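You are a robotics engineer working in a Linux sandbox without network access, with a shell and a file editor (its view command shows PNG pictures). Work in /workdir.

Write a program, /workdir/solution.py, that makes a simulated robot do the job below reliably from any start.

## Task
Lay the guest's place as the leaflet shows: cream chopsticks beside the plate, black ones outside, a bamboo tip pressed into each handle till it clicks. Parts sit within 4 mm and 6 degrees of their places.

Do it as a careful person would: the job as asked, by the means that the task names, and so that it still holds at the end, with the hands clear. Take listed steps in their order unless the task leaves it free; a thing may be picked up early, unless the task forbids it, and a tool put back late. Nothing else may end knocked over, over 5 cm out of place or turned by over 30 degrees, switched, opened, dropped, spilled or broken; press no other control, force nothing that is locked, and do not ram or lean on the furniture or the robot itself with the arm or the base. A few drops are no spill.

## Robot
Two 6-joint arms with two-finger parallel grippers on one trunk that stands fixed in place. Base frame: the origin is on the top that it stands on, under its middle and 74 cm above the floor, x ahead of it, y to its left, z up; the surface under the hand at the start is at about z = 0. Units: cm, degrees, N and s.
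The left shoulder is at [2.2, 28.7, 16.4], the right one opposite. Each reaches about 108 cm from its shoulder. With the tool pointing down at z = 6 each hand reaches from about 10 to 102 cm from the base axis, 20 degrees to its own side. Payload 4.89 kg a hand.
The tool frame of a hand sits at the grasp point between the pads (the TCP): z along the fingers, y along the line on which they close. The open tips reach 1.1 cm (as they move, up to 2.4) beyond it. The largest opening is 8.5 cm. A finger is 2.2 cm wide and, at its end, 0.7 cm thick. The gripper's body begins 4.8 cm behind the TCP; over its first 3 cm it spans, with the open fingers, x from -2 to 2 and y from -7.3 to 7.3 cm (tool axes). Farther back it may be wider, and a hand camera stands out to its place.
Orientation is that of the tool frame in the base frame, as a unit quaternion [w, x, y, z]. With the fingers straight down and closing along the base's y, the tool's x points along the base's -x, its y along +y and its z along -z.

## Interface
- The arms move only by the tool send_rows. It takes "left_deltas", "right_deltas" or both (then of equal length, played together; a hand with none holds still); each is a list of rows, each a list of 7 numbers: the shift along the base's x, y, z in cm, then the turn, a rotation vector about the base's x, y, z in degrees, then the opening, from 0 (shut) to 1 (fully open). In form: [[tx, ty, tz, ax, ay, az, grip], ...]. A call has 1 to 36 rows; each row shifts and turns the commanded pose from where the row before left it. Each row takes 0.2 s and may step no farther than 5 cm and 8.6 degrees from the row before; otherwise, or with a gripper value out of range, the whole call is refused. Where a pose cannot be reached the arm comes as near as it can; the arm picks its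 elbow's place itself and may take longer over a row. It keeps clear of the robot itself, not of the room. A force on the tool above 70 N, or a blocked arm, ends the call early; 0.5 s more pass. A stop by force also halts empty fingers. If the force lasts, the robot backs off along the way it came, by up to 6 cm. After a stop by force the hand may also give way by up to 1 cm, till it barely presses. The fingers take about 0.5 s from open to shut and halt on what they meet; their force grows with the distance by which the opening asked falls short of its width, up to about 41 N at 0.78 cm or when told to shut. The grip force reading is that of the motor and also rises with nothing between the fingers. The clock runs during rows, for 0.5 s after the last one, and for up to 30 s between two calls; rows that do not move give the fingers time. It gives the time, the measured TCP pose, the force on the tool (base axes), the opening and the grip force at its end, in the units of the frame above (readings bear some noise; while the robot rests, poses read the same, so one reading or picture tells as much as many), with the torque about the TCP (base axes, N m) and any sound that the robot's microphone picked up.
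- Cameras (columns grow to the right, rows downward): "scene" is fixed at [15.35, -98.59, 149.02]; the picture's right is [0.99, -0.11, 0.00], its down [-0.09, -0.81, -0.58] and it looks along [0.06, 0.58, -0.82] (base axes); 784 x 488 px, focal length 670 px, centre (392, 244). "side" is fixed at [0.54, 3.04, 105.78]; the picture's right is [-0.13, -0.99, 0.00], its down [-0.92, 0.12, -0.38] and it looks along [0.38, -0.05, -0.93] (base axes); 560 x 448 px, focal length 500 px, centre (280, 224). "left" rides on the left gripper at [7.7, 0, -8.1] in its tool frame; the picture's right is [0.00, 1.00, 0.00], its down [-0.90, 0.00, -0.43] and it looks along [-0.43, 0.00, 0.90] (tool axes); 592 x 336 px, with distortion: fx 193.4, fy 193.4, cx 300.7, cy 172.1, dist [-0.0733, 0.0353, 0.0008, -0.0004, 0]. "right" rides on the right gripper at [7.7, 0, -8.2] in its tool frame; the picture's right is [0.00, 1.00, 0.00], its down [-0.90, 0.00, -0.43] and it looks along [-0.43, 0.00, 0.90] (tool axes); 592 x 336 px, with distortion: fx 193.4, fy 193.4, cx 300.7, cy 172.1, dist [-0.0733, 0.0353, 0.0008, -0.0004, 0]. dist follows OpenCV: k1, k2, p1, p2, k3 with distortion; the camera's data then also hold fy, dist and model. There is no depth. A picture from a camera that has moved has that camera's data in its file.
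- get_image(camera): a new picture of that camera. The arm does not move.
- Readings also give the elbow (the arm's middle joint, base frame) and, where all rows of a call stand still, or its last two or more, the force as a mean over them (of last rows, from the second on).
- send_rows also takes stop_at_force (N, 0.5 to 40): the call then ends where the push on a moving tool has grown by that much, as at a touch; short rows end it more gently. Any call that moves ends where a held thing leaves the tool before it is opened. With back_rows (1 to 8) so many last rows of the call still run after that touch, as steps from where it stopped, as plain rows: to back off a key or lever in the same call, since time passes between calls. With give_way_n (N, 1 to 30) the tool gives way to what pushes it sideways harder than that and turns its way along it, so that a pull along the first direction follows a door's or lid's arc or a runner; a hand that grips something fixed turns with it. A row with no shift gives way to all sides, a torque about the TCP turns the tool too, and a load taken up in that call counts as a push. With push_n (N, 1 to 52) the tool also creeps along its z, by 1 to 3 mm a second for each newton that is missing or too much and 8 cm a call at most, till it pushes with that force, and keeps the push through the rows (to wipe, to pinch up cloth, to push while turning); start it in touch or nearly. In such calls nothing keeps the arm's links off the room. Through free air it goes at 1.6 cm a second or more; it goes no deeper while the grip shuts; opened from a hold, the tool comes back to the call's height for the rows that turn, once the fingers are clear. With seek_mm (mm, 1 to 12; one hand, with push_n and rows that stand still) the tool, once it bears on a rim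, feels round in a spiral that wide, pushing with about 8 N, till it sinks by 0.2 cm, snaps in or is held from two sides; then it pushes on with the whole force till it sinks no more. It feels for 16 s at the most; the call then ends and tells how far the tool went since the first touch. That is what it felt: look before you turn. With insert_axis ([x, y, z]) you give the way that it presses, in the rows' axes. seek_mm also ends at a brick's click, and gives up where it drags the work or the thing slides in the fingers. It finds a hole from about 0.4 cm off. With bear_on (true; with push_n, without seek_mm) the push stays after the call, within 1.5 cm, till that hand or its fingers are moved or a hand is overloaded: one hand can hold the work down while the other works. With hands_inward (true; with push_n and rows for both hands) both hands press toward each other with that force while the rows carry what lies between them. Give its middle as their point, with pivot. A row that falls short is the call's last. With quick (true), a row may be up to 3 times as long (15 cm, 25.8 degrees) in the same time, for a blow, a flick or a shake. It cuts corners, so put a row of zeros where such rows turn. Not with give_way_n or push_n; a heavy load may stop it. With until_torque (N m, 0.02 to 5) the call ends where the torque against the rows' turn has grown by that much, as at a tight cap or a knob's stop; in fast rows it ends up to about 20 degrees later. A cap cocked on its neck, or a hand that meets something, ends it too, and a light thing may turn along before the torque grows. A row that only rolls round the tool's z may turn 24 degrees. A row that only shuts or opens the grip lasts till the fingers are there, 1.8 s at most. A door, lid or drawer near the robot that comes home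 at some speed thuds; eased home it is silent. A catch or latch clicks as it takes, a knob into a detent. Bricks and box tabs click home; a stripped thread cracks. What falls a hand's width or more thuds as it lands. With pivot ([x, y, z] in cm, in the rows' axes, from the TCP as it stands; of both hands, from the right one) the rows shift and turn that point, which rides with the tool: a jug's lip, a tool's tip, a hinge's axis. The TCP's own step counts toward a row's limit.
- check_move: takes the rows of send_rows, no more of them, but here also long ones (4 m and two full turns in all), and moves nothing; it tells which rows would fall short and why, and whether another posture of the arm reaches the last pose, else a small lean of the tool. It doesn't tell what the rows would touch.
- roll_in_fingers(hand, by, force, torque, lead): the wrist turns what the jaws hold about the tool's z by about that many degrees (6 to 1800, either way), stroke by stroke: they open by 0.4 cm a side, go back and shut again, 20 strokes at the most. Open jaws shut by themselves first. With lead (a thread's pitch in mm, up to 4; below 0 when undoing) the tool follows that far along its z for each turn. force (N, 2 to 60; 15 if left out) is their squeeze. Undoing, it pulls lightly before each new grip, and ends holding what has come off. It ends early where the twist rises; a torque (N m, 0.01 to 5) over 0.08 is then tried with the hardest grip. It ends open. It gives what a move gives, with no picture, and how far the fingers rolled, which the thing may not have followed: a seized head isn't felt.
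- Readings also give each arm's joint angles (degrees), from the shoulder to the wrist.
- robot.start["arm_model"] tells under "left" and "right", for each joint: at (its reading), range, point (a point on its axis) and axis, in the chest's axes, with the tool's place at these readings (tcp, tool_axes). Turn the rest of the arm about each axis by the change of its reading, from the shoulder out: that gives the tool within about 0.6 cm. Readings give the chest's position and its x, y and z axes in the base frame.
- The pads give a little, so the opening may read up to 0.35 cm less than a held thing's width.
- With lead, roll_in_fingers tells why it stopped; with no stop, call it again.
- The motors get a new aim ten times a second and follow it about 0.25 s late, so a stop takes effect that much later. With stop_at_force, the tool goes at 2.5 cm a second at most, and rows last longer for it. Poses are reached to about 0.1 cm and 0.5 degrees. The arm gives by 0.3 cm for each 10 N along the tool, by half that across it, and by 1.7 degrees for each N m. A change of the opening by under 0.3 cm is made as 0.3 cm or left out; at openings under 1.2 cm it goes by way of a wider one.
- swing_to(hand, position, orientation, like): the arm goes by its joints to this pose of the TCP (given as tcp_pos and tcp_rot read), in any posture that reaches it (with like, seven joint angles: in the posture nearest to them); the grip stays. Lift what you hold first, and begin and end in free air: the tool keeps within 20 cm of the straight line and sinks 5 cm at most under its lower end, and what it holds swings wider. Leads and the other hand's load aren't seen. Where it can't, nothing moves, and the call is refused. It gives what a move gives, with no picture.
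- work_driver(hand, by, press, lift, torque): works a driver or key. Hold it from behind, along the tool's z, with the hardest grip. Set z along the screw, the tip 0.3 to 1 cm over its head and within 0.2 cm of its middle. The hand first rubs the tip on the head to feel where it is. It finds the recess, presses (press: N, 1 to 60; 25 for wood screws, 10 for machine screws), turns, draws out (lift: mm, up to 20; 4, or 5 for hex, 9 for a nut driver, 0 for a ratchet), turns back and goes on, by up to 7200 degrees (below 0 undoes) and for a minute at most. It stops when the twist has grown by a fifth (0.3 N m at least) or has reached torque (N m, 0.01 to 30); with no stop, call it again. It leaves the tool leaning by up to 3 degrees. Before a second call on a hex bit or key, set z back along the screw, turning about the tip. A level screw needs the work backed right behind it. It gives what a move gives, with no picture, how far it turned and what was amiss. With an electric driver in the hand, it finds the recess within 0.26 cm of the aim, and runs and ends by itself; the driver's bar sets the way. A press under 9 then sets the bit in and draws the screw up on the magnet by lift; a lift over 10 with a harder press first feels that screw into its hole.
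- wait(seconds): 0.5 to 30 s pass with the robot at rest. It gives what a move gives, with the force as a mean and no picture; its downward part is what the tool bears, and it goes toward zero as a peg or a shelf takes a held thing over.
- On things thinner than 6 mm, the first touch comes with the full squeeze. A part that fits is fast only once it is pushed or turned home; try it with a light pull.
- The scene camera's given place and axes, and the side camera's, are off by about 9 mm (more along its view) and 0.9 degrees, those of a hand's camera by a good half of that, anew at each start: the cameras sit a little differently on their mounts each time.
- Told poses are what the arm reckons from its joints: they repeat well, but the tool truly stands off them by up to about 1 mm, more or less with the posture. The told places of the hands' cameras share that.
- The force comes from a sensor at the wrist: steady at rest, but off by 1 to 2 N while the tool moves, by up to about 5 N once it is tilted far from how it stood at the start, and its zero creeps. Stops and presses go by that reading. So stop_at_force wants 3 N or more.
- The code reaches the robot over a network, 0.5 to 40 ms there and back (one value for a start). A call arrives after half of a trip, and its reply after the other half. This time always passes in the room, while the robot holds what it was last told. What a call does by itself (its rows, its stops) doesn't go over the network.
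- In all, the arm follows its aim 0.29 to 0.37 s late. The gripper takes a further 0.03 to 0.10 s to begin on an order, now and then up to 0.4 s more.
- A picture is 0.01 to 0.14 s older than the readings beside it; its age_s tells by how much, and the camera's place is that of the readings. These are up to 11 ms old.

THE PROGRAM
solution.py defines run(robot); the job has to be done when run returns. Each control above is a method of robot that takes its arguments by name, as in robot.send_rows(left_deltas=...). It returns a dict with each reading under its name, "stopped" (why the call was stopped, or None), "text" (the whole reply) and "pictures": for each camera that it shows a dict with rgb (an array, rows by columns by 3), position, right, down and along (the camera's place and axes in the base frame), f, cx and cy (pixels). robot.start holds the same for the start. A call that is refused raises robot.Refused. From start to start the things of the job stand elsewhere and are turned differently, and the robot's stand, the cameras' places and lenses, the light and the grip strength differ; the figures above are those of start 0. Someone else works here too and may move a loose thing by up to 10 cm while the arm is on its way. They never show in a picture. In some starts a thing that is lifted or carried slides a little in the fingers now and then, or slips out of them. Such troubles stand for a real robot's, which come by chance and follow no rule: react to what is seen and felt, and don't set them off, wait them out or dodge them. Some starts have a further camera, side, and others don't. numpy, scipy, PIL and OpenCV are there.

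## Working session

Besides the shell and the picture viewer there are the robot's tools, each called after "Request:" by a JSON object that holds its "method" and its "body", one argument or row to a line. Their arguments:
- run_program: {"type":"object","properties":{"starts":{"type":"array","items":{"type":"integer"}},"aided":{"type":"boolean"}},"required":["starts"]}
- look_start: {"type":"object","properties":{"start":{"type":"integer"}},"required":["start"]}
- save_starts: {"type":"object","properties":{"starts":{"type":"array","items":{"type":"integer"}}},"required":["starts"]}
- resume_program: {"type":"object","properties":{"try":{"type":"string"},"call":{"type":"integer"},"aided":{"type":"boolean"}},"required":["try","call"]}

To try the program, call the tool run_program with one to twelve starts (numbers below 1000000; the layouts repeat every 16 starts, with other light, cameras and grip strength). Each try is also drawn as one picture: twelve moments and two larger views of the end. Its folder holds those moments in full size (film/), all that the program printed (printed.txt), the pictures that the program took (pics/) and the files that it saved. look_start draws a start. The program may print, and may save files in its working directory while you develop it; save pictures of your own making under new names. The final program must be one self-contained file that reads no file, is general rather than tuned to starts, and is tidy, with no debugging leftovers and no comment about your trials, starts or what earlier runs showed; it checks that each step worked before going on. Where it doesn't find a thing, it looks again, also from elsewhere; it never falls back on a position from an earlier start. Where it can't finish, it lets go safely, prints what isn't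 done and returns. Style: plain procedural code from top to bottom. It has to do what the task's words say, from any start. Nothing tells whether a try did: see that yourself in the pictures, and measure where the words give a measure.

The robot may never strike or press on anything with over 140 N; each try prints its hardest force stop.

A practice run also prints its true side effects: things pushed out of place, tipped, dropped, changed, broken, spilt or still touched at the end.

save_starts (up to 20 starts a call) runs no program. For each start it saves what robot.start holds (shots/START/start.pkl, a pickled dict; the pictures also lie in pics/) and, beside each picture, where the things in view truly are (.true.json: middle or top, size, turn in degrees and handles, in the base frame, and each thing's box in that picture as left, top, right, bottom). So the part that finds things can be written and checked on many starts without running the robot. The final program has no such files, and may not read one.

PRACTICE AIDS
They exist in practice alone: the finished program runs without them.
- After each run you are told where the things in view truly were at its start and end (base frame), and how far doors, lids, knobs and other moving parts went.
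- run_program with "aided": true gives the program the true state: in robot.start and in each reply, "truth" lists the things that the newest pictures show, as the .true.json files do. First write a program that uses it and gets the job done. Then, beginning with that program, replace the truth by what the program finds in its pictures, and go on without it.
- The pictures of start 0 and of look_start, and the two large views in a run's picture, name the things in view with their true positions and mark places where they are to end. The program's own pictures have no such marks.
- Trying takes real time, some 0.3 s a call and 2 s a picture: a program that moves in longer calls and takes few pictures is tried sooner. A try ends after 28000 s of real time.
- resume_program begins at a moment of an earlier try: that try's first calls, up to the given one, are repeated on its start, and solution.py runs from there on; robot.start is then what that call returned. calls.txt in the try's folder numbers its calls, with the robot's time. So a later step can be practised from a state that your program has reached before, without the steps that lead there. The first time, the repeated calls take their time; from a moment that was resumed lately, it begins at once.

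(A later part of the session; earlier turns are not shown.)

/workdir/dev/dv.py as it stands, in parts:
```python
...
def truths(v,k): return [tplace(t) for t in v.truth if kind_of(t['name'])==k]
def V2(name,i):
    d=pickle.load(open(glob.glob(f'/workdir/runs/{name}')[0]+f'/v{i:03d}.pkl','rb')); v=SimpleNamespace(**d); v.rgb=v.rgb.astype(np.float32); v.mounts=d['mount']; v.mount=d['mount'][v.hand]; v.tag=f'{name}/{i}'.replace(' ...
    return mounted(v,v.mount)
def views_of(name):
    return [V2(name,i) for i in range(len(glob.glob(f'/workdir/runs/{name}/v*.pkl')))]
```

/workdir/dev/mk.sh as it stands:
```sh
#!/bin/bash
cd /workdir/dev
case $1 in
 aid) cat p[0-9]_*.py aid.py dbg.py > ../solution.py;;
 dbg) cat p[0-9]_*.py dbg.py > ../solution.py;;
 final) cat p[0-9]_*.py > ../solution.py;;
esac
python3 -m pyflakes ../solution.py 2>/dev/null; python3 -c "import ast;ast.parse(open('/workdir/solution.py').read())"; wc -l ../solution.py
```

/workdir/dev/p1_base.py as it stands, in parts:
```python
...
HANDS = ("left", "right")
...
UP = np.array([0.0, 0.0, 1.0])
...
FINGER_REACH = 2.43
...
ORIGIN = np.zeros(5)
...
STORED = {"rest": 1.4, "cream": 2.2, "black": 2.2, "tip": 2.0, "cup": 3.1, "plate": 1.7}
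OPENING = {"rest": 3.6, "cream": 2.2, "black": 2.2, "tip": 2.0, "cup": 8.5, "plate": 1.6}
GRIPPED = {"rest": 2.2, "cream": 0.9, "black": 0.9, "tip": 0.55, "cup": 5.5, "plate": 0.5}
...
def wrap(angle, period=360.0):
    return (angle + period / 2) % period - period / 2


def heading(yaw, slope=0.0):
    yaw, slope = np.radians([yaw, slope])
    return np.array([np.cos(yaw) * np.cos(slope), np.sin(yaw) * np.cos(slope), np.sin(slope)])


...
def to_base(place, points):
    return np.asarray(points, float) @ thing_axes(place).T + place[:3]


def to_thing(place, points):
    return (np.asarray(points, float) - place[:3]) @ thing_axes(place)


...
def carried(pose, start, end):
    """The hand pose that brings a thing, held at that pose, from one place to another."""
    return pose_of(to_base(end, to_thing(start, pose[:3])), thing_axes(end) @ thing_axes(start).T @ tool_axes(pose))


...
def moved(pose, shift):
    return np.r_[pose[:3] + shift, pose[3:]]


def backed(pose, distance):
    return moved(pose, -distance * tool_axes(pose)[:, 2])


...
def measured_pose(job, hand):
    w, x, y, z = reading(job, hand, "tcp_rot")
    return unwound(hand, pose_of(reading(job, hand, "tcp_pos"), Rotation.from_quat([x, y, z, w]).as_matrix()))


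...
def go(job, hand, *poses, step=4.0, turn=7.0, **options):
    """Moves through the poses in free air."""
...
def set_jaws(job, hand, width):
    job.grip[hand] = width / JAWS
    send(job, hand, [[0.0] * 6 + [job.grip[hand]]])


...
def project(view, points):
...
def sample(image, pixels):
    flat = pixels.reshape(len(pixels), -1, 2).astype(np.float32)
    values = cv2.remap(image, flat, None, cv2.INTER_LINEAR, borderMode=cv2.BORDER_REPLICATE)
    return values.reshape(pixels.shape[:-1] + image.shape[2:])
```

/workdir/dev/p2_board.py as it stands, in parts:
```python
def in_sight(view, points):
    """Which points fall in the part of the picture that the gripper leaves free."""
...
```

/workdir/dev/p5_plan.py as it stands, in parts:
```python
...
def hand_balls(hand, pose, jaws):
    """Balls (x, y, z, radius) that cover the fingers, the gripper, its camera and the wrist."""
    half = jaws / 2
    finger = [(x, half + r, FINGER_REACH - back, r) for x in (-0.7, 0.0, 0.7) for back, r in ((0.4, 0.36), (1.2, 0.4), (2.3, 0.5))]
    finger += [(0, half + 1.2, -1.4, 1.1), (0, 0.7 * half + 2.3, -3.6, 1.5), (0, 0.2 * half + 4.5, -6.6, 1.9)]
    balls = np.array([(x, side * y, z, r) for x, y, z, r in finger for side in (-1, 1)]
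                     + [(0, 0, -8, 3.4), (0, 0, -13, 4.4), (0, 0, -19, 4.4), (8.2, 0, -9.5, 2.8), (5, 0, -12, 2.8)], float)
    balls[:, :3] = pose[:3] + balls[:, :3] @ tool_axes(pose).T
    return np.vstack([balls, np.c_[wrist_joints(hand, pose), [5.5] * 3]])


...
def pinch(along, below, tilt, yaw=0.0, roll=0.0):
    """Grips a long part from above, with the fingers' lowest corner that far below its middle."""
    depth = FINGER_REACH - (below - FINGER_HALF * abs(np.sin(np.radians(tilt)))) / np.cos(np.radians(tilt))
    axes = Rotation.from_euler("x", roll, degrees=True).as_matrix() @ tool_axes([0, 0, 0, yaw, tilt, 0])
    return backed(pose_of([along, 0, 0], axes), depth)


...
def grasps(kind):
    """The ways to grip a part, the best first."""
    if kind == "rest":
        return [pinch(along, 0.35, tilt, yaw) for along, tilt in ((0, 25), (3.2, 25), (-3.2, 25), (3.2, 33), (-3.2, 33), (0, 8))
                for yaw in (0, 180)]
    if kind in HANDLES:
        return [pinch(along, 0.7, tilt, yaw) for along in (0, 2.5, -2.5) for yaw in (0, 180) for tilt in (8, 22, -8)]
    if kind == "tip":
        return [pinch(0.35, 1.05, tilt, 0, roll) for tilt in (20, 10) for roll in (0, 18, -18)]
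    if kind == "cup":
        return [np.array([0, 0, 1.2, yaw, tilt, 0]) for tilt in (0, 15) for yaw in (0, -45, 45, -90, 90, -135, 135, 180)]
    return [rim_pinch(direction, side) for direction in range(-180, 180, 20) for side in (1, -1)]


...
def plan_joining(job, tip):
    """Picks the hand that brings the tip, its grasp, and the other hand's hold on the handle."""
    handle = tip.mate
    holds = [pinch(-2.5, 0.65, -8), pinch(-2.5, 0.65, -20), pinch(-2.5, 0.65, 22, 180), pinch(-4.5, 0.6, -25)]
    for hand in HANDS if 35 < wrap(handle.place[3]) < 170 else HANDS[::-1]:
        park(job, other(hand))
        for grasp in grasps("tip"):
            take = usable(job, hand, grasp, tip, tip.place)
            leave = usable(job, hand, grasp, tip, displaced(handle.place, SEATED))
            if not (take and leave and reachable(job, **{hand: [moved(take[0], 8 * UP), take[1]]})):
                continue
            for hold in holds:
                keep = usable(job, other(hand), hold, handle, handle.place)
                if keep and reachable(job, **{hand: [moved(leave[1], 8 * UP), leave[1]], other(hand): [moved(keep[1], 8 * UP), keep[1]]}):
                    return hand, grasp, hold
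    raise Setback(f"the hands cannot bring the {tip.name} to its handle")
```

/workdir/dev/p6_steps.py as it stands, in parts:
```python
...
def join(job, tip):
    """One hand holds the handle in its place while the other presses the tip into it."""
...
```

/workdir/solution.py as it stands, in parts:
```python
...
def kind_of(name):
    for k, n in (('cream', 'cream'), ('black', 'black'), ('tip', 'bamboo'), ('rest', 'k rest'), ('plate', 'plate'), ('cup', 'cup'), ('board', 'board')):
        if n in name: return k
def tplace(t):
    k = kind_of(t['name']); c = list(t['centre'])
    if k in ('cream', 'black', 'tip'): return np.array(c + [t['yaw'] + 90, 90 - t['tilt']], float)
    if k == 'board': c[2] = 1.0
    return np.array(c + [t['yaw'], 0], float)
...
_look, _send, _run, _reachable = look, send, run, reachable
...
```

View /workdir/view/a.png

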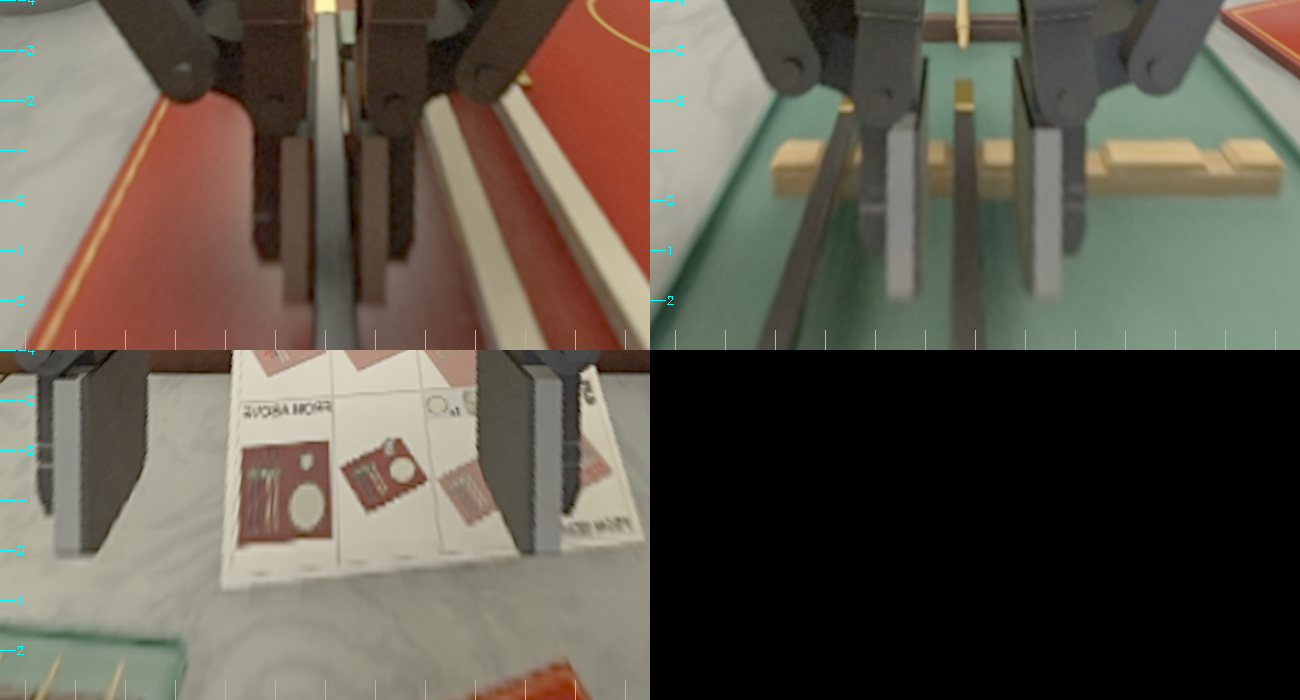

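```bash
cd /workdir/dev; python3 - <<'E'
from dv import *
for name,rng in (('017_start1',[34,38,39,46,47,54,57,60,63,64,66]),('017_start7',range(37,56)),('016_start0',[31,34,35])):
  for i in rng:
    v=V2(name,i); b=truths(v,'board')
    if not b: continue
    b=b[0]; out=[]
    for k in ('rest','cream','black'):
        for p in truths(v,k):
            r=to_thing(b,p[:3])
            if abs(r[0]-8)<8 and abs(r[1])<7: out.append('%s %.2f %.2f %.1f %.0f'%(k[0],*r,wrap(p[3]-b[3]-90*(k!='rest'),180)))
    print(i,v.hand[0],v.by[0][:5],b[[0,1,3]],'|',' | '.join(out))
E
grep -E "unreach|Setback|>>.*(held|force|block)" ../runs/017_start7/printed.txt | cut -c1-260 | awk '!s[substr($0,1,75)]++' | head -24
```

```text
34 r inspe [ 30.3  -0.5 -13. ] | r 8.15 5.58 0.9 0 | c 3.38 -2.20 1.0 -1 | c 6.27 -2.25 1.0 0 | b 9.83 -2.14 1.0 -1 | b 12.82 -2.17 1.1 2
38 l join [ 30.3  -0.5 -13. ] | r 8.15 5.58 0.9 0 | c 3.38 -2.20 1.0 -2 | c 6.27 -2.25 1.0 0 | b 9.83 -2.14 1.0 -1 | b 12.82 -2.17 1.0 2
39 l inspe [ 30.3  -0.5 -13. ] | r 8.15 5.58 0.9 0 | c 3.45 -2.49 1.0 -2 | c 6.31 -2.44 1.0 0 | b 9.88 -2.34 1.0 -2 | b 12.86 -2.37 1.0 1
46 l join [ 30.3  -0.5 -13. ] | r 8.25 5.60 0.9 0 | c 3.72 -2.32 1.0 0 | c 6.72 -2.45 1.0 3 | b 9.88 -2.34 1.0 -2 | b 12.86 -2.37 1.0 1
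47 l inspe [ 30.3  -0.5 -13. ] | r 8.27 5.50 0.9 1 | c 3.84 -2.40 1.0 1 | c 6.79 -2.74 1.0 3 | b 9.90 -2.44 1.0 -2 | b 12.88 -2.46 1.0 1
54 l join [ 30.3  -0.5 -13. ] | r 8.27 5.50 0.9 0 | c 3.33 -2.41 1.0 -4 | c 6.39 -2.32 1.0 0 | b 10.10 -2.39 1.0 -1 | b 12.88 -2.46 1.0 1
57 l join [ 30.3  -0.5 -13. ] | r 8.27 5.50 0.9 0 | c 3.25 -2.53 1.0 -4 | c 6.39 -2.32 1.0 0 | b 9.97 -2.73 1.0 -1 | b 12.88 -2.46 1.0 1
60 l join [ 30.4  -0.5 -13. ] | r 8.18 5.48 0.9 0 | c 3.25 -2.53 1.0 -4 | c 6.29 -2.35 1.0 0 | b 10.04 -3.02 1.0 -1 | b 12.81 -2.58 1.0 1
63 l join [ 30.4  -0.5 -13. ] | r 8.18 5.48 0.9 0 | c 3.25 -2.53 1.0 -4 | c 6.31 -2.44 1.0 0 | b 10.03 -3.43 1.0 -1 | b 12.81 -2.58 1.0 1
64 l see [ 30.4  -0.5 -13. ] | r 8.18 5.48 0.9 0 | c 3.25 -2.53 1.0 -4 | c 6.31 -2.44 1.0 0 | b 10.00 -3.75 1.0 -1 | b 12.81 -2.58 1.0 1
66 l see [ 30.4  -0.5 -13. ] | r 8.18 5.48 0.9 0 | c 3.25 -2.53 1.0 -4 | c 6.31 -2.44 1.0 0 | b 10.00 -3.75 1.0 -1 | b 12.81 -2.58 1.0 1
37 r take [ 31.    9.2 169. ] | r 8.21 5.47 0.9 -1 | c 3.42 -2.39 1.0 -2 | c 6.26 -2.35 1.0 0 | b 10.15 -2.41 1.0 1 | b 13.03 -2.56 1.0 3
38 l look_ [ 31.    9.2 169. ] | r 8.21 5.47 0.9 -1 | c 3.42 -2.39 1.0 -2 | c 6.26 -2.35 1.0 0 | b 10.15 -2.41 1.0 1 | b 13.03 -2.56 1.0 3
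39 l take [ 31.    9.2 169. ] | r 8.21 5.47 0.9 -1 | c 3.42 -2.39 1.0 -2 | c 6.26 -2.35 1.0 0 | b 10.05 -2.43 1.0 1 | b 13.03 -2.56 1.0 3
40 r join [ 31.    9.2 169. ] | r 8.21 5.47 0.9 -1 | c 3.42 -2.39 1.0 -2 | c 6.16 -2.37 1.0 0 | b 10.05 -2.43 1.0 1 | b 13.03 -2.56 1.0 3
41 r inspe [ 31.    9.2 169. ] | r 8.13 5.35 0.9 -1 | c 3.44 -2.49 1.0 -2 | c 6.20 -2.56 1.0 0 | b 10.07 -2.53 1.0 1 | b 13.05 -2.66 1.0 3
42 r take [ 31.    9.2 169. ] | r 8.13 5.35 0.9 -1 | c 3.44 -2.49 1.0 -2 | c 6.20 -2.56 1.0 0 | b 10.07 -2.53 1.0 1 | b 13.05 -2.66 1.0 3
43 l look_ [ 31.    9.2 169. ] | r 8.13 5.35 0.9 -1 | c 3.44 -2.49 1.0 -2 | c 6.20 -2.56 1.0 0 | b 10.07 -2.53 1.0 1 | b 13.05 -2.66 1.0 3
44 l take [ 31.    9.2 169. ] | r 8.13 5.35 0.9 -1 | c 3.44 -2.49 1.0 -2 | c 6.20 -2.56 1.0 0 | b 10.07 -2.53 1.0 1 | b 13.05 -2.66 1.0 3
45 r join [ 31.    9.2 169. ] | r 8.13 5.35 0.9 -1 | c 3.44 -2.49 1.0 -2 | c 6.20 -2.56 1.0 0 | b 10.07 -2.53 1.0 1 | b 13.05 -2.66 1.0 3
46 r inspe [ 31.1   9.2 169. ] | r 8.21 5.47 0.9 0 | c 3.44 -2.49 1.0 -2 | c 6.22 -2.66 1.0 0 | b 10.17 -2.51 1.0 1 | b 12.99 -2.87 1.0 3
47 l see [ 31.1   9.2 169. ] | r 8.21 5.47 0.9 0 | c 3.44 -2.49 1.0 -2 | c 6.22 -2.66 1.0 0 | b 10.17 -2.51 1.0 1 | b 12.99 -2.87 1.0 3
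48 l see [ 31.1   9.2 169. ] | r 8.21 5.47 0.9 0 | c 3.44 -2.49 1.0 -2 | c 6.22 -2.66 1.0 0 | b 10.17 -2.51 1.0 1 | b 12.99 -2.87 1.0 3
49 l see [ 31.1   9.2 169. ] | r 8.21 5.47 0.9 0 | c 3.44 -2.49 1.0 -2 | c 6.22 -2.66 1.0 0 | b 10.17 -2.51 1.0 1 | b 12.99 -2.87 1.0 3
50 r see [ 31.1   9.2 169. ] | r 8.21 5.47 0.9 0 | c 3.44 -2.49 1.0 -2 | c 6.22 -2.66 1.0 0 | b 10.17 -2.51 1.0 1 | b 12.99 -2.87 1.0 3
51 r see [ 31.1   9.2 169. ] | r 8.21 5.47 0.9 0 | c 3.44 -2.49 1.0 -2 | c 6.22 -2.66 1.0 0 | b 10.17 -2.51 1.0 1 | b 12.99 -2.87 1.0 3
52 r take [ 31.1   9.2 169. ] | r 8.21 5.47 0.9 0 | c 3.44 -2.49 1.0 -2 | c 6.22 -2.66 1.0 0 | b 10.17 -2.51 1.0 1 | b 12.99 -2.87 1.0 3
53 l see [ 31.1   9.2 169. ] | r 8.21 5.47 0.9 0 | c 3.44 -2.49 1.0 -2 | c 6.22 -2.66 1.0 0 | b 10.17 -2.51 1.0 1 | b 12.99 -2.87 1.0 3
54 l see [ 31.1   9.2 169. ] | r 8.21 5.47 0.9 0 | c 3.44 -2.49 1.0 -2 | c 6.22 -2.66 1.0 0 | b 10.17 -2.51 1.0 1 | b 12.99 -2.87 1.0 3
55 l see [ 31.1   9.2 169. ] | r 8.21 5.47 0.9 0 | c 3.44 -2.49 1.0 -2 | c 6.22 -2.66 1.0 0 | b 10.17 -2.51 1.0 1 | b 12.99 -2.87 1.0 3
31 r inspe [ 30.2   3.4 -86. ] | r 8.21 5.54 0.9 0 | c 3.37 -2.04 1.0 -3 | c 6.37 -2.15 1.0 0 | b 9.58 -2.07 1.0 -4 | b 12.59 -1.98 1.0 -1
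34 r press [ 30.2   3.4 -86. ] | r 8.21 5.54 0.9 0 | c 3.47 -2.05 1.0 -2 | c 6.37 -2.15 1.0 0 | b 9.68 -2.08 1.0 -4 | b 12.69 -1.99 1.0 -1
35 r inspe [ 30.2   3.4 -86. ] | r 8.20 5.44 0.9 0 | c 3.47 -2.05 1.0 -3 | c 6.36 -2.25 1.0 0 | b 9.68 -2.08 1.0 -4 | b 12.69 -1.99 1.0 -1
Setback: the hands cannot bring the tip 1 to its handle.
Setback: the hands cannot bring the tip 4 to its handle.
Setback: the right hand was held up on its way.
Setback: no cream where one was expected.
```

```bash
cd /workdir/dev; cut -c1-200 ../runs/007_start12/printed.txt | head -40; python3 - <<'E'
s=open('p1_base.py').read()
s=s.replace('''OPENING = {"rest": 3.6, "cream": 2.2, "black": 2.2, "tip": 2.0, "cup": 8.5, "plate": 1.6}''','''OPENING = {"rest": 3.2, "cream": 1.45, "black": 1.45, "tip": 1.35, "cup": 8.5, "plate": 1.6}''')
open('p1_base.py','w').write(s)
s=open('p5_plan.py').read()
s=s.replace('''    finger = [(x, half + r, FINGER_REACH - back, r) for x in (-0.7, 0.0, 0.7) for back, r in ((0.4, 0.36), (1.2, 0.4), (2.3, 0.5))]
''','''    finger = [(x * (1.1 - r), half + r, FINGER_REACH - back, r) for x in (-1, 0, 1) for back, r in ((0.4, 0.36), (1.45, 0.68), (2.6, 0.68))]
''')
s=s.replace("pinch(along, 0.7, tilt, yaw)","pinch(along, 0.45, tilt, yaw)")
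s=s.replace("holds = [pinch(-2.5, 0.65, -8), pinch(-2.5, 0.65, -20), pinch(-2.5, 0.65, 22, 180), pinch(-4.5, 0.6, -25)]","holds = [pinch(-2.5, 0.45, -8), pinch(-2.5, 0.55, -20), pinch(-2.5, 0.55, 22, 180), pinch(-4.5, 0.55, -25)]")
open('p5_plan.py','w').write(s)
E
cat > probe1.py <<'E'
def _run(robot):
    job = SimpleNamespace(robot=robot, reply=robot.start, parts=[], fixtures=[], board=None, covered=set(),
                          aim={}, grip=dict.fromkeys(HANDS, 1.0), load=dict.fromkeys(HANDS), mount={hand: np.zeros(6) for hand in HANDS})
    for hand in HANDS:
        job.aim[hand] = measured_pose(job, hand)
        raised = np.r_[job.aim[hand][:2], max(job.aim[hand][2], 35.0), job.aim[hand][3:]]
        go(job, hand, raised, np.r_[38.0, raised[1:]])
    rest = [tplace(t) for t in robot.start['truth'] if kind_of(t['name']) == 'rest'][0]
    set_jaws(job, 'right', 3.2)
    out = open('log.txt', 'w')
    for lp in ([40, 10, 55, 0, 0, 0], [45, 35, 55, 0, 0, 0], [30, -5, 62, 0, 0, 0]):
        go(job, 'left', np.array(lp, float))
        go(job, 'right', np.array([30, 10, 16, -90, 25, 0.]))
        print(lp, rest, file=out)
        for tilt in (15, 20, 25, 30, 35):
            row = []
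            for along in (0, 1.6, 3.2, 4.5):
                p = carried(pinch(along, 0.35, tilt), ORIGIN, rest); q = moved(backed(p, 12), [4, -4, 0])
                row.append(''.join('Y' if _reachable(job, right=[q, x]) else '-' for x in (p, backed(p, 4.5), moved(p, 3 * UP))))
            print(tilt, row, file=out)
        go(job, 'right', np.array([38, -30, 16, -90, 25, 0.]))
E
./mk.sh dbg; cat probe1.py >> ../solution.py
```

```text
left -90 30 0 0 ['3B1.4', '3B5.0', '4B2.8', '3B5.0', '3B2.7']
left -90 40 0 0 ['4B2.2', '3B4.1', 'ok', '3B5.2', '3B1.7']
left -90 30 0 -3.2 ['4B1.6', '3B2.7', 'ok', '3B3.6', '3B0.4']
left -90 40 0 -3.2 ['ok', '3B0.7', 'ok', '3B3.1', '4B1.5']
left -90 -30 0 3.2 ['2B5.8', '3B4.6', '2B2.9', 'ok', '3B0.8']
left -90 -40 0 3.2 ['2B8.0', '3joint 6 at its end (1 is at the shoulder)1.9', '2B5.4', 'ok', 'ok']
left -90 -50 0 3.2 ['2B9.7', '3joint 6 at its end (1 is at the shoulder)2.5', '2B7.0', 'ok', 'ok']
left 90 40 0 3.2 ['2B8.1', '3B4.3', '2B5.4', 'ok', '3B1.0']
left 90 50 0 3.2 ['2B9.7', '3B1.0', '2B7.0', 'ok', 'ok']
left -90 30 10 0 ['4B1.0', '3B1.5', 'ok', '3B1.4', '4B1.9']
left -90 40 10 0 ['ok', '3B0.7', 'ok', '3B1.8', '4B0.7']
left -90 30 10 -3.2 ['ok', '4B2.5', 'ok', '4B3.4', 'ok']
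left -90 40 10 -3.2 ['ok', 'ok', 'ok', '4B3.1', 'ok']
left -90 -30 10 3.2 ['3B7.0', '4B3.3', '3B6.6', 'ok', 'ok']
left -90 -40 10 3.2 ['3B7.7', 'ok', '3B7.6', 'ok', 'ok']
left -90 -50 10 3.2 ['3B8.1', 'ok', '3B8.0', 'ok', 'ok']
left 90 40 10 3.2 ['3B7.7', '3B0.8', '3B7.4', 'ok', 'ok']
left 90 50 10 3.2 ['3B8.1', 'ok', '3B8.0', 'ok', 'ok']
hook 0 30 ['ok', 'ok', 'ok', 'ok', 'ok']
hook 0 40 ['ok', 'ok', 'ok', 'ok', 'ok']
hook 0 50 ['ok', 'ok', 'ok', 'ok', 'ok']
hook -20 40 ['ok', '4B3.5', 'ok', 'ok', 'ok']
left t 9.5 [39.96, 10.0, 54.96] [0.001, 0.0, 1.0, 0.001] F [-0.4, 0.0, -0.3] T [-0.01, -0.02, -0.02] w 3.6 0.0 [26.7, 1.5, 0.0, 57.3, 58.9, 90.1, 26.7]
right 90 0 0 0 ['3A1.3', '3B1.8', 'ok', '2joint 3 at its end (1 is at the shoulder)1.6', 'ok']
right 90 0 0 -3.2 ['ok', '3A1.1', 'ok', '3B1.0', 'ok']
right 90 -20 0 0 ['ok', '3A1.1', 'ok', 'ok', 'ok']
right 90 -20 0 -3.2 ['ok', '3A0.4', 'ok', 'ok', 'ok']
right 90 -30 0 0 ['ok', '3A0.8', 'ok', 'ok', 'ok']
right -90 20 0 0 ['ok', '3A1.1', 'ok', 'ok', 'ok']
right -90 30 0 -3.2 ['ok', 'ok', 'ok', 'ok', 'ok']
right -90 40 0 0 ['ok', '4B3.0', 'ok', 'ok', 'ok']
right 90 0 10 0 ['ok', '4B0.7', 'ok', '2joint 3 at its end (1 is at the shoulder)3.4', 'ok']
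right 90 0 10 -3.2 ['ok', '4B0.6', 'ok', 'ok', 'ok']
right 90 -20 10 0 ['ok', '4B1.2', 'ok', 'ok', 'ok']
right 90 -20 10 -3.2 ['ok', 'ok', 'ok', 'ok', 'ok']
right 90 -30 10 0 ['ok', '4B1.3', 'ok', 'ok', 'ok']
right -90 20 10 0 ['ok', '4B1.2', 'ok', 'ok', 'ok']
right -90 30 10 -3.2 ['ok', 'ok', 'ok', 'ok', 'ok']
right -90 40 10 0 ['ok', '4B1.3', 'ok', 'ok', 'ok']
801 ../solution.py
```

Request:
{"method": "run_program", "body": {
  "starts": [12,13],
  "aided": true
}}

```text
start 12: the program ran to its end; ended at 31 s after 192 calls; force stops 0; side effects: none; picture: runs/018_start12/film.png
truly, at the start (base frame, cm): lacquer place board middle [32.2, 3.3, 0.7], turned -90.0 degrees; chopstick rest middle [19.8, 43.7, 1.4], turned -91.0 degrees; bone plate middle [36.8, 40.2, 1.7], turned -91.0 degrees; handleless cup middle [24.4, 32.6, 3.1], turned -91.0 degrees; cream chopstick handle middle [24.5, -22.0, 2.2], turned -88.0 degrees; cream chopstick handle middle [24.7, -27.0, 2.2], turned -88.0 degrees; black chopstick handle middle [24.9, -32.0, 2.2], turned -88.0 degrees; black chopstick handle middle [25.0, -37.0, 2.2], turned -88.0 degrees; bamboo tip middle [39.6, -21.6, 2.0], turned -88.0 degrees; bamboo tip middle [39.8, -26.6, 2.0], turned -88.0 degrees; bamboo tip middle [39.9, -31.5, 2.0], turned -88.0 degrees; bamboo tip middle [40.1, -36.6, 2.0], turned -88.0 degrees; place setting leaflet middle [59.0, -2.0, 13.3], turned -87.0 degrees
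truly, at the end (base frame, cm): lacquer place board middle [32.2, 3.3, 0.7], turned -90.0 degrees; chopstick rest middle [19.8, 43.7, 1.4], turned -91.0 degrees; bone plate middle [36.8, 40.2, 1.7], turned -91.0 degrees; handleless cup middle [24.4, 32.6, 3.1], turned -91.0 degrees; cream chopstick handle middle [24.5, -22.0, 2.2], turned -88.0 degrees; cream chopstick handle middle [24.7, -27.0, 2.2], turned -88.0 degrees; black chopstick handle middle [24.9, -32.0, 2.2], turned -88.0 degrees; black chopstick handle middle [25.0, -37.0, 2.2], turned -88.0 degrees; bamboo tip middle [39.6, -21.6, 2.0], turned -88.0 degrees; bamboo tip middle [39.8, -26.6, 2.0], turned -88.0 degrees; bamboo tip middle [39.9, -31.5, 2.0], turned -88.0 degrees; bamboo tip middle [40.1, -36.6, 2.0], turned -88.0 degrees; chopstick tray middle [30.7, -29.4, 1.1], turned -88.0 degrees; place setting leaflet middle [59.0, -2.0, 13.3], turned -87.0 degrees; hot pot leaflet middle [62.9, -12.0, 89.3], turned -90.0 degrees
calls {'send_rows': 12, 'check_move': 180} real 67 cpu 1

start 13: the program ran to its end; ended at 30 s after 192 calls; force stops 0; side effects: none; picture: runs/018_start13/film.png
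truly, at the start (base frame, cm): lacquer place board middle [32.6, 3.5, 0.7], turned -90.0 degrees; chopstick rest middle [19.5, 38.9, 1.4], turned -89.0 degrees; bone plate middle [36.6, 36.1, 1.7], turned -89.0 degrees; handleless cup middle [24.6, 28.0, 3.1], turned -89.0 degrees; cream chopstick handle middle [27.1, -21.0, 2.2], turned -90.0 degrees; cream chopstick handle middle [27.1, -26.0, 2.2], turned -90.0 degrees; black chopstick handle middle [27.1, -31.0, 2.2], turned -90.0 degrees; black chopstick handle middle [27.1, -36.0, 2.2], turned -90.0 degrees; bamboo tip middle [42.3, -21.0, 2.0], turned -90.0 degrees; bamboo tip middle [42.3, -26.0, 2.0], turned -90.0 degrees; bamboo tip middle [42.3, -31.0, 2.0], turned -90.0 degrees; bamboo tip middle [42.3, -36.0, 2.0], turned -90.0 degrees; place setting leaflet middle [59.5, 4.3, 13.3], turned -90.0 degrees; chopstick tray middle [33.1, -28.5, 1.1], turned -90.0 degrees; china tray middle [30.6, 36.0, 0.7], turned -89.0 degrees
truly, at the end (base frame, cm): lacquer place board middle [32.6, 3.5, 0.7], turned -90.0 degrees; chopstick rest middle [19.5, 38.9, 1.4], turned -89.0 degrees; bone plate middle [36.6, 36.1, 1.7], turned -89.0 degrees; handleless cup middle [24.6, 28.0, 3.1], turned -89.0 degrees; cream chopstick handle middle [27.1, -21.0, 2.2], turned -90.0 degrees; cream chopstick handle middle [27.1, -26.0, 2.2], turned -90.0 degrees; black chopstick handle middle [27.1, -31.0, 2.2], turned -90.0 degrees; black chopstick handle middle [27.1, -36.0, 2.2], turned -90.0 degrees; bamboo tip middle [42.3, -21.0, 2.0], turned -90.0 degrees; bamboo tip middle [42.3, -26.0, 2.0], turned -90.0 degrees; bamboo tip middle [42.3, -31.0, 2.0], turned -90.0 degrees; bamboo tip middle [42.3, -36.0, 2.0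], turned -90.0 degrees; chopstick tray middle [33.1, -28.5, 1.1], turned -90.0 degrees; hot pot leaflet middle [62.9, -12.0, 89.3], turned -90.0 degrees; place setting leaflet middle [59.5, 4.3, 13.3], turned -90.0 degrees
calls {'send_rows': 12, 'check_move': 180} real 62 cpu 1
```

```bash
cd /workdir; cat runs/018_start12/log.txt runs/018_start13/log.txt
```

```text
[40, 10, 55, 0, 0, 0] [ 19.8  43.7   1.4 -91.    0. ]
15 ['---', '---', '---', 'YYY']
20 ['---', '---', '-Y-', 'YYY']
25 ['---', '-Y-', 'YYY', 'YYY']
30 ['-Y-', '-Y-', 'YYY', 'YYY']
35 ['-Y-', '-YY', 'YYY', 'YYY']
[45, 35, 55, 0, 0, 0] [ 19.8  43.7   1.4 -91.    0. ]
15 ['---', '---', '---', '---']
20 ['---', '---', '---', '---']
25 ['---', '---', '---', '---']
30 ['---', '---', '---', '---']
35 ['---', '---', '---', '---']
[30, -5, 62, 0, 0, 0] [ 19.8  43.7   1.4 -91.    0. ]
15 ['---', '---', '-Y-', 'YYY']
20 ['---', '---', '-YY', 'YYY']
25 ['---', '-Y-', 'YYY', 'YYY']
30 ['-Y-', '-YY', 'YYY', 'YYY']
35 ['-Y-', '-YY', 'YYY', 'YYY']
[40, 10, 55, 0, 0, 0] [ 19.5  38.9   1.4 -89.    0. ]
15 ['YYY', 'YYY', 'YYY', 'YYY']
20 ['YYY', 'YYY', 'YYY', 'YYY']
25 ['YYY', 'YYY', 'YYY', 'YYY']
30 ['YYY', 'YYY', 'YYY', 'YYY']
35 ['YYY', 'YYY', 'YYY', 'YYY']
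[45, 35, 55, 0, 0, 0] [ 19.5  38.9   1.4 -89.    0. ]
15 ['---', '---', '---', '---']
20 ['---', '---', '---', '---']
25 ['---', '---', '---', '---']
30 ['---', '---', '---', '---']
35 ['---', '---', '---', '---']
[30, -5, 62, 0, 0, 0] [ 19.5  38.9   1.4 -89.    0. ]
15 ['YYY', 'YYY', 'YYY', 'YYY']
20 ['YYY', 'YYY', 'YYY', 'YYY']
25 ['YYY', 'YYY', 'YYY', 'YYY']
30 ['YYY', 'YYY', 'YYY', 'YYY']
35 ['YYY', 'YYY', 'YYY', 'YYY']
```

```bash
cd /workdir/dev; cat > t7.py <<'E'
from dv import *
PTS={'cream':[[x,0,.45] for x in np.arange(-7,6,1.)],'black':[[x,0,.45] for x in np.arange(-7,6,1.)],'tip':[[x,0,0.1] for x in np.arange(-3,2,.5)],
 'rest':[[x,y,z] for x,z in ((0,.9),(-.5,.9),(.5,.9),(3.2,.9),(-3.2,.9)) for y in (-.5,0,.5)],'plate':[heading(a)*r+[0,0,0] for a in range(0,360,30) for r in (2,5.5)],
 'cup':[heading(a)*r+[0,0,2.6] for a in range(0,360,30) for r in (1.5,2.63)],'board':[[u,v,0] for u in np.arange(-15,16,3) for v in np.arange(-12,13,3)]}
for name in ('016_start0','017_start1','017_start7','017_start14','017_start12'):
    vs=views_of(name)
    for v in vs[:44:4]:
        row=[]
        for k in PTS:
            c=[]
            for p in truths(v,k):
                P=to_base(p,PTS[k]); s=in_sight(v,P)
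                if s.sum()>3: c.append(sample(v.rgb,project(v,P[s])[None])[0])
            row.append('%3d %3d %3d'%tuple(np.median(np.vstack(c),0)) if c else ' '*11)
        print(v.tag[4:].ljust(7),v.hand[0],v.by[0][:4].ljust(4),'|'.join(row),'| mean %3d %3d %3d'%tuple(v.rgb.mean((0,1))))
E
echo "cream black tip rest plate cup board"; python3 t7.py
```

```text
cream black tip rest plate cup board
0/0     l surv 210 193 153| 72  69  58|148 128  88| 85 103  74|169 157 123| 94  87  67|146  67  49 | mean  98  85  70
0/4     r surv 203 184 143| 88  85  67|127 106  70|101 117  81|119 105  80|108  95  74|132  59  47 | mean  94  78  61
0/8     r take            |           |           | 86  92  67|148 133 102|           |            | mean  59  51  39
0/12    r set_ 138 117  84|           |           |           |           |           |116  23  12 | mean  99  50  36
0/16    r insp 254 227 176| 61  68  52|150 116  68| 61  64  42|           |           |134  38  24 | mean  98  72  55
0/20    r take 202 176 132| 43  37  31|125  98  57| 83  97  66|           |           |112  23  12 | mean  88  56  41
0/24    r set_ 213 184 136| 44  39  32|           |           |           |           |115  29  15 | mean  87  53  38
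0/28    r insp 232 206 157|111 100  83|131 103  59| 76  88  59|           |           |120  26  16 | mean  96  72  55
0/32    r take 226 197 147| 38  33  27|141 116  71|137 155 111|           |           |115  21  10 | mean  89  75  58
0/36    r take 186 161 119| 46  32  26|147 114  68|           |           |           |121  27  16 | mean  96  61  46
0/40    r set_ 177 153 110| 39  27  21|           |           |           |           |121  25  13 | mean 103  54  40
1/0     l see  161 152 120| 68  70  52|127 115  76| 81  97  68|132 120  93|110 100  80|134  65  53 | mean  87  75  61
1/4     l see             |           |           | 96 112  78|170 158 127|177 164 136|            | mean  67  60  49
1/8     r see  237 216 171| 81  76  68|153 124  75|           |           |           |            | mean  83  78  63
1/12    r set_            |           |           | 90 104  74|           |           |111  35  26 | mean  90  55  43
1/16    l see  228 207 162|           |147 128  82|           |186 173 138| 56  50  37|114  28  16 | mean  92  68  54
1/20    r take            |           |           | 86  96  66|137 124  94|           |            | mean  56  50  39
1/24    r set_ 115  97  66|           |           |           |           |           |115  26  14 | mean 100  51  38
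1/28    r insp 191 167 128|           |           |102 116  79|           |           |122  30  20 | mean 105  76  61
1/32    r take            | 31  29  24|129  99  53|           |           |           |102  17   6 | mean  85  80  62
1/36    r look 205 181 137| 51  46  38|           |112 134  95|           |           |105  24  12 | mean  92  65  50
1/40    r take 121 102  73| 20  17  14|146 103  58|           |           |           |117  25  13 | mean  98  62  48
7/0     l see   91  85  58| 12  16   7| 66  72  53| 90 110  73|173 164 125| 89  84  62|124  49  33 | mean  94  82  63
7/4     l see             |           |           | 99 120  81|161 153 118|158 151 122|            | mean  62  57  43
7/8     r see  236 224 178| 74  72  62|138 119  72|           |           |           |            | mean  95  93  76
7/12    r take 189 173 128| 33  31  24|           |           |           |           |118  26  13 | mean  98  80  62
7/16    r set_ 131 120  91|           |           |           |           |           |123  28  18 | mean 104  57  43
7/20    r insp 179 166 126| 65  61  51|           | 65  76  49|           |           |111  24  14 | mean  82  60  47
7/24    l see  203 187 142| 49  44  36|128 112  73|219 222 183|154 145 110| 76  72  52|104  37  28 | mean  81  71  55
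7/28    r see             |           |142 118  72|           |           |           |            | mean  93  91  74
7/32    r take            |           |176 144  83|           |           |           |127  30  17 | mean  99  84  66
7/36    r insp 181 169 134| 66  53  44|119  94  55| 53  46  31|           |           |104  25  18 | mean  87  67  54
7/40    r join            |           |113  92  54|196 209 174|           |           |117  25  15 | mean  95  64  49
14/0    l see  210 194 155| 56  55  44|122 103  66| 90 107  72|133 121  94|103  93  73|136  66  55 | mean  89  76  62
14/4    l see             |           |           |110 127  88|158 146 117|163 150 124|            | mean  68  60  48
14/8    r see  105 108  85| 80  84  73| 71  86  69|           |           |           |125 107  94 | mean  85  78  65
14/12   l see  225 206 162| 35  33  25|155 122  69|           |183 167 133| 60  51  36|114  26  16 | mean  95  68  54
14/16   r take            |           |           |106 120  85|149 137 109|           |            | mean  63  55  45
14/20   l see             |           |           |112 130  91|163 150 120|164 152 125|            | mean  71  62  51
14/24   r set_            |           |           |163 165 142|           |           |132  46  30 | mean 114  84  70
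14/28   r see   63  77  60| 46  49  39|           |           |130 119  96|           |111  29  20 | mean 101  75  61
14/32   l see  220 201 160| 58  58  48|134 115  74| 98 115  80|139 127  99|111 100  79|144  69  56 | mean  93  80  65
14/36   r see  100 106  83| 77  82  69| 68  82  67|           |           |           |114 106  92 | mean  81  75  62
14/40   l see             |           |           | 89 106  74|157 144 115|161 150 124|            | mean  67  59  48
12/0    l see   62  59  40| 66  68  54|107 109  74| 91 109  76|181 169 134| 97  90  70|151  62  48 | mean 107  93  75
12/4    l see             |           |           |117 139  98|153 143 114|161 152 127|            | mean  64  57  46
12/8    r see  180 180 146| 59  57  51|145 121  76|           |           |           |            | mean  82  77  63
12/12   r see  222 209 162|           |134 117  73|           |144 137 107|           |117  32  21 | mean 103  79  64
12/16   l see             |           |           |122 146 103|163 152 120|168 157 132|            | mean  68  60  48
12/20   l see  247 238 187|           |229 192 123|           |210 194 153|           |143  38  24 | mean 117  87  70
12/24   l see  192 179 143| 72  68  57|172 147  98| 85 103  72|173 161 127|115 107  85|144  62  45 | mean 101  88  71
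12/28   r see  204 202 164| 64  63  54|162 135  84|           |           |           |            | mean  91  85  70
12/32   r see  206 195 150|           |121 106  65|           |133 128 101|           |109  29  20 | mean  96  73  59
12/36   l see             |           |           |130 155 109|172 160 126|173 161 130|            | mean  72  64  52
12/40   l see  247 230 179|           |226 187 115|           |205 191 150|           |138  37  23 | mean 113  84  67
```

```bash
cd /workdir; grep -E "== lay|MOVED|Setback" runs/017_start14/printed.txt | cut -c1-120; grep -hE "held truth-exp" runs/017_start*/printed.txt | awk '{ $1="";print}' | sed 's/fit-truth.*//' | python3 -c "
import sys,re
for l in sys.stdin:
    v=[float(x) for x in re.findall(r'-?[\d.]+',l.split('[')[1])]
    if max(abs(v[0]),abs(v[1]),abs(v[2]))>0.25 or abs(v[4])>1.5: print(l.strip())"; grep -h "leaves\|slip\|thud" runs/017*/printed.txt | cut -c1-200 | head
```

```text
== lay chopstick rest [ 25.5  36.4   1.4 -88.    0. ] t 45.5
Setback: the board has moved.
== lay chopstick rest [ 25.7  36.5   1.4 -92.    0. ] t 113.2
Setback: the board has moved.
== lay chopstick rest [ 25.8  36.6   1.4 -97.    0. ] t 180.8
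Setback: the board has moved.
== lay chopstick rest [  26.    36.5    1.4 -100.     0. ] t 247.6
Setback: the board has moved.
== lay chopstick rest [  26.1   36.5    1.4 -101.     0. ] t 314.4
   MOVED rest [  26.1   36.5    1.4 -101.     0. ] [ 31.6  36.6   1.4 -99.    0. ]
Setback: no rest where one was expected.
== lay chopstick rest [ 31.6  36.6   1.4 -99.    0. ] t 355.0
Setback: the board has moved.
== lay chopstick rest [  31.8   36.6    1.4 -104.     0. ] t 421.6
Setback: the board has moved.
== lay chopstick rest [  32.1   36.5    1.4 -108.     0. ] t 488.0
Setback: the board has moved.
tip held truth-exp [ 0.03 -0.14 0.28 2.66 -1.71]
```

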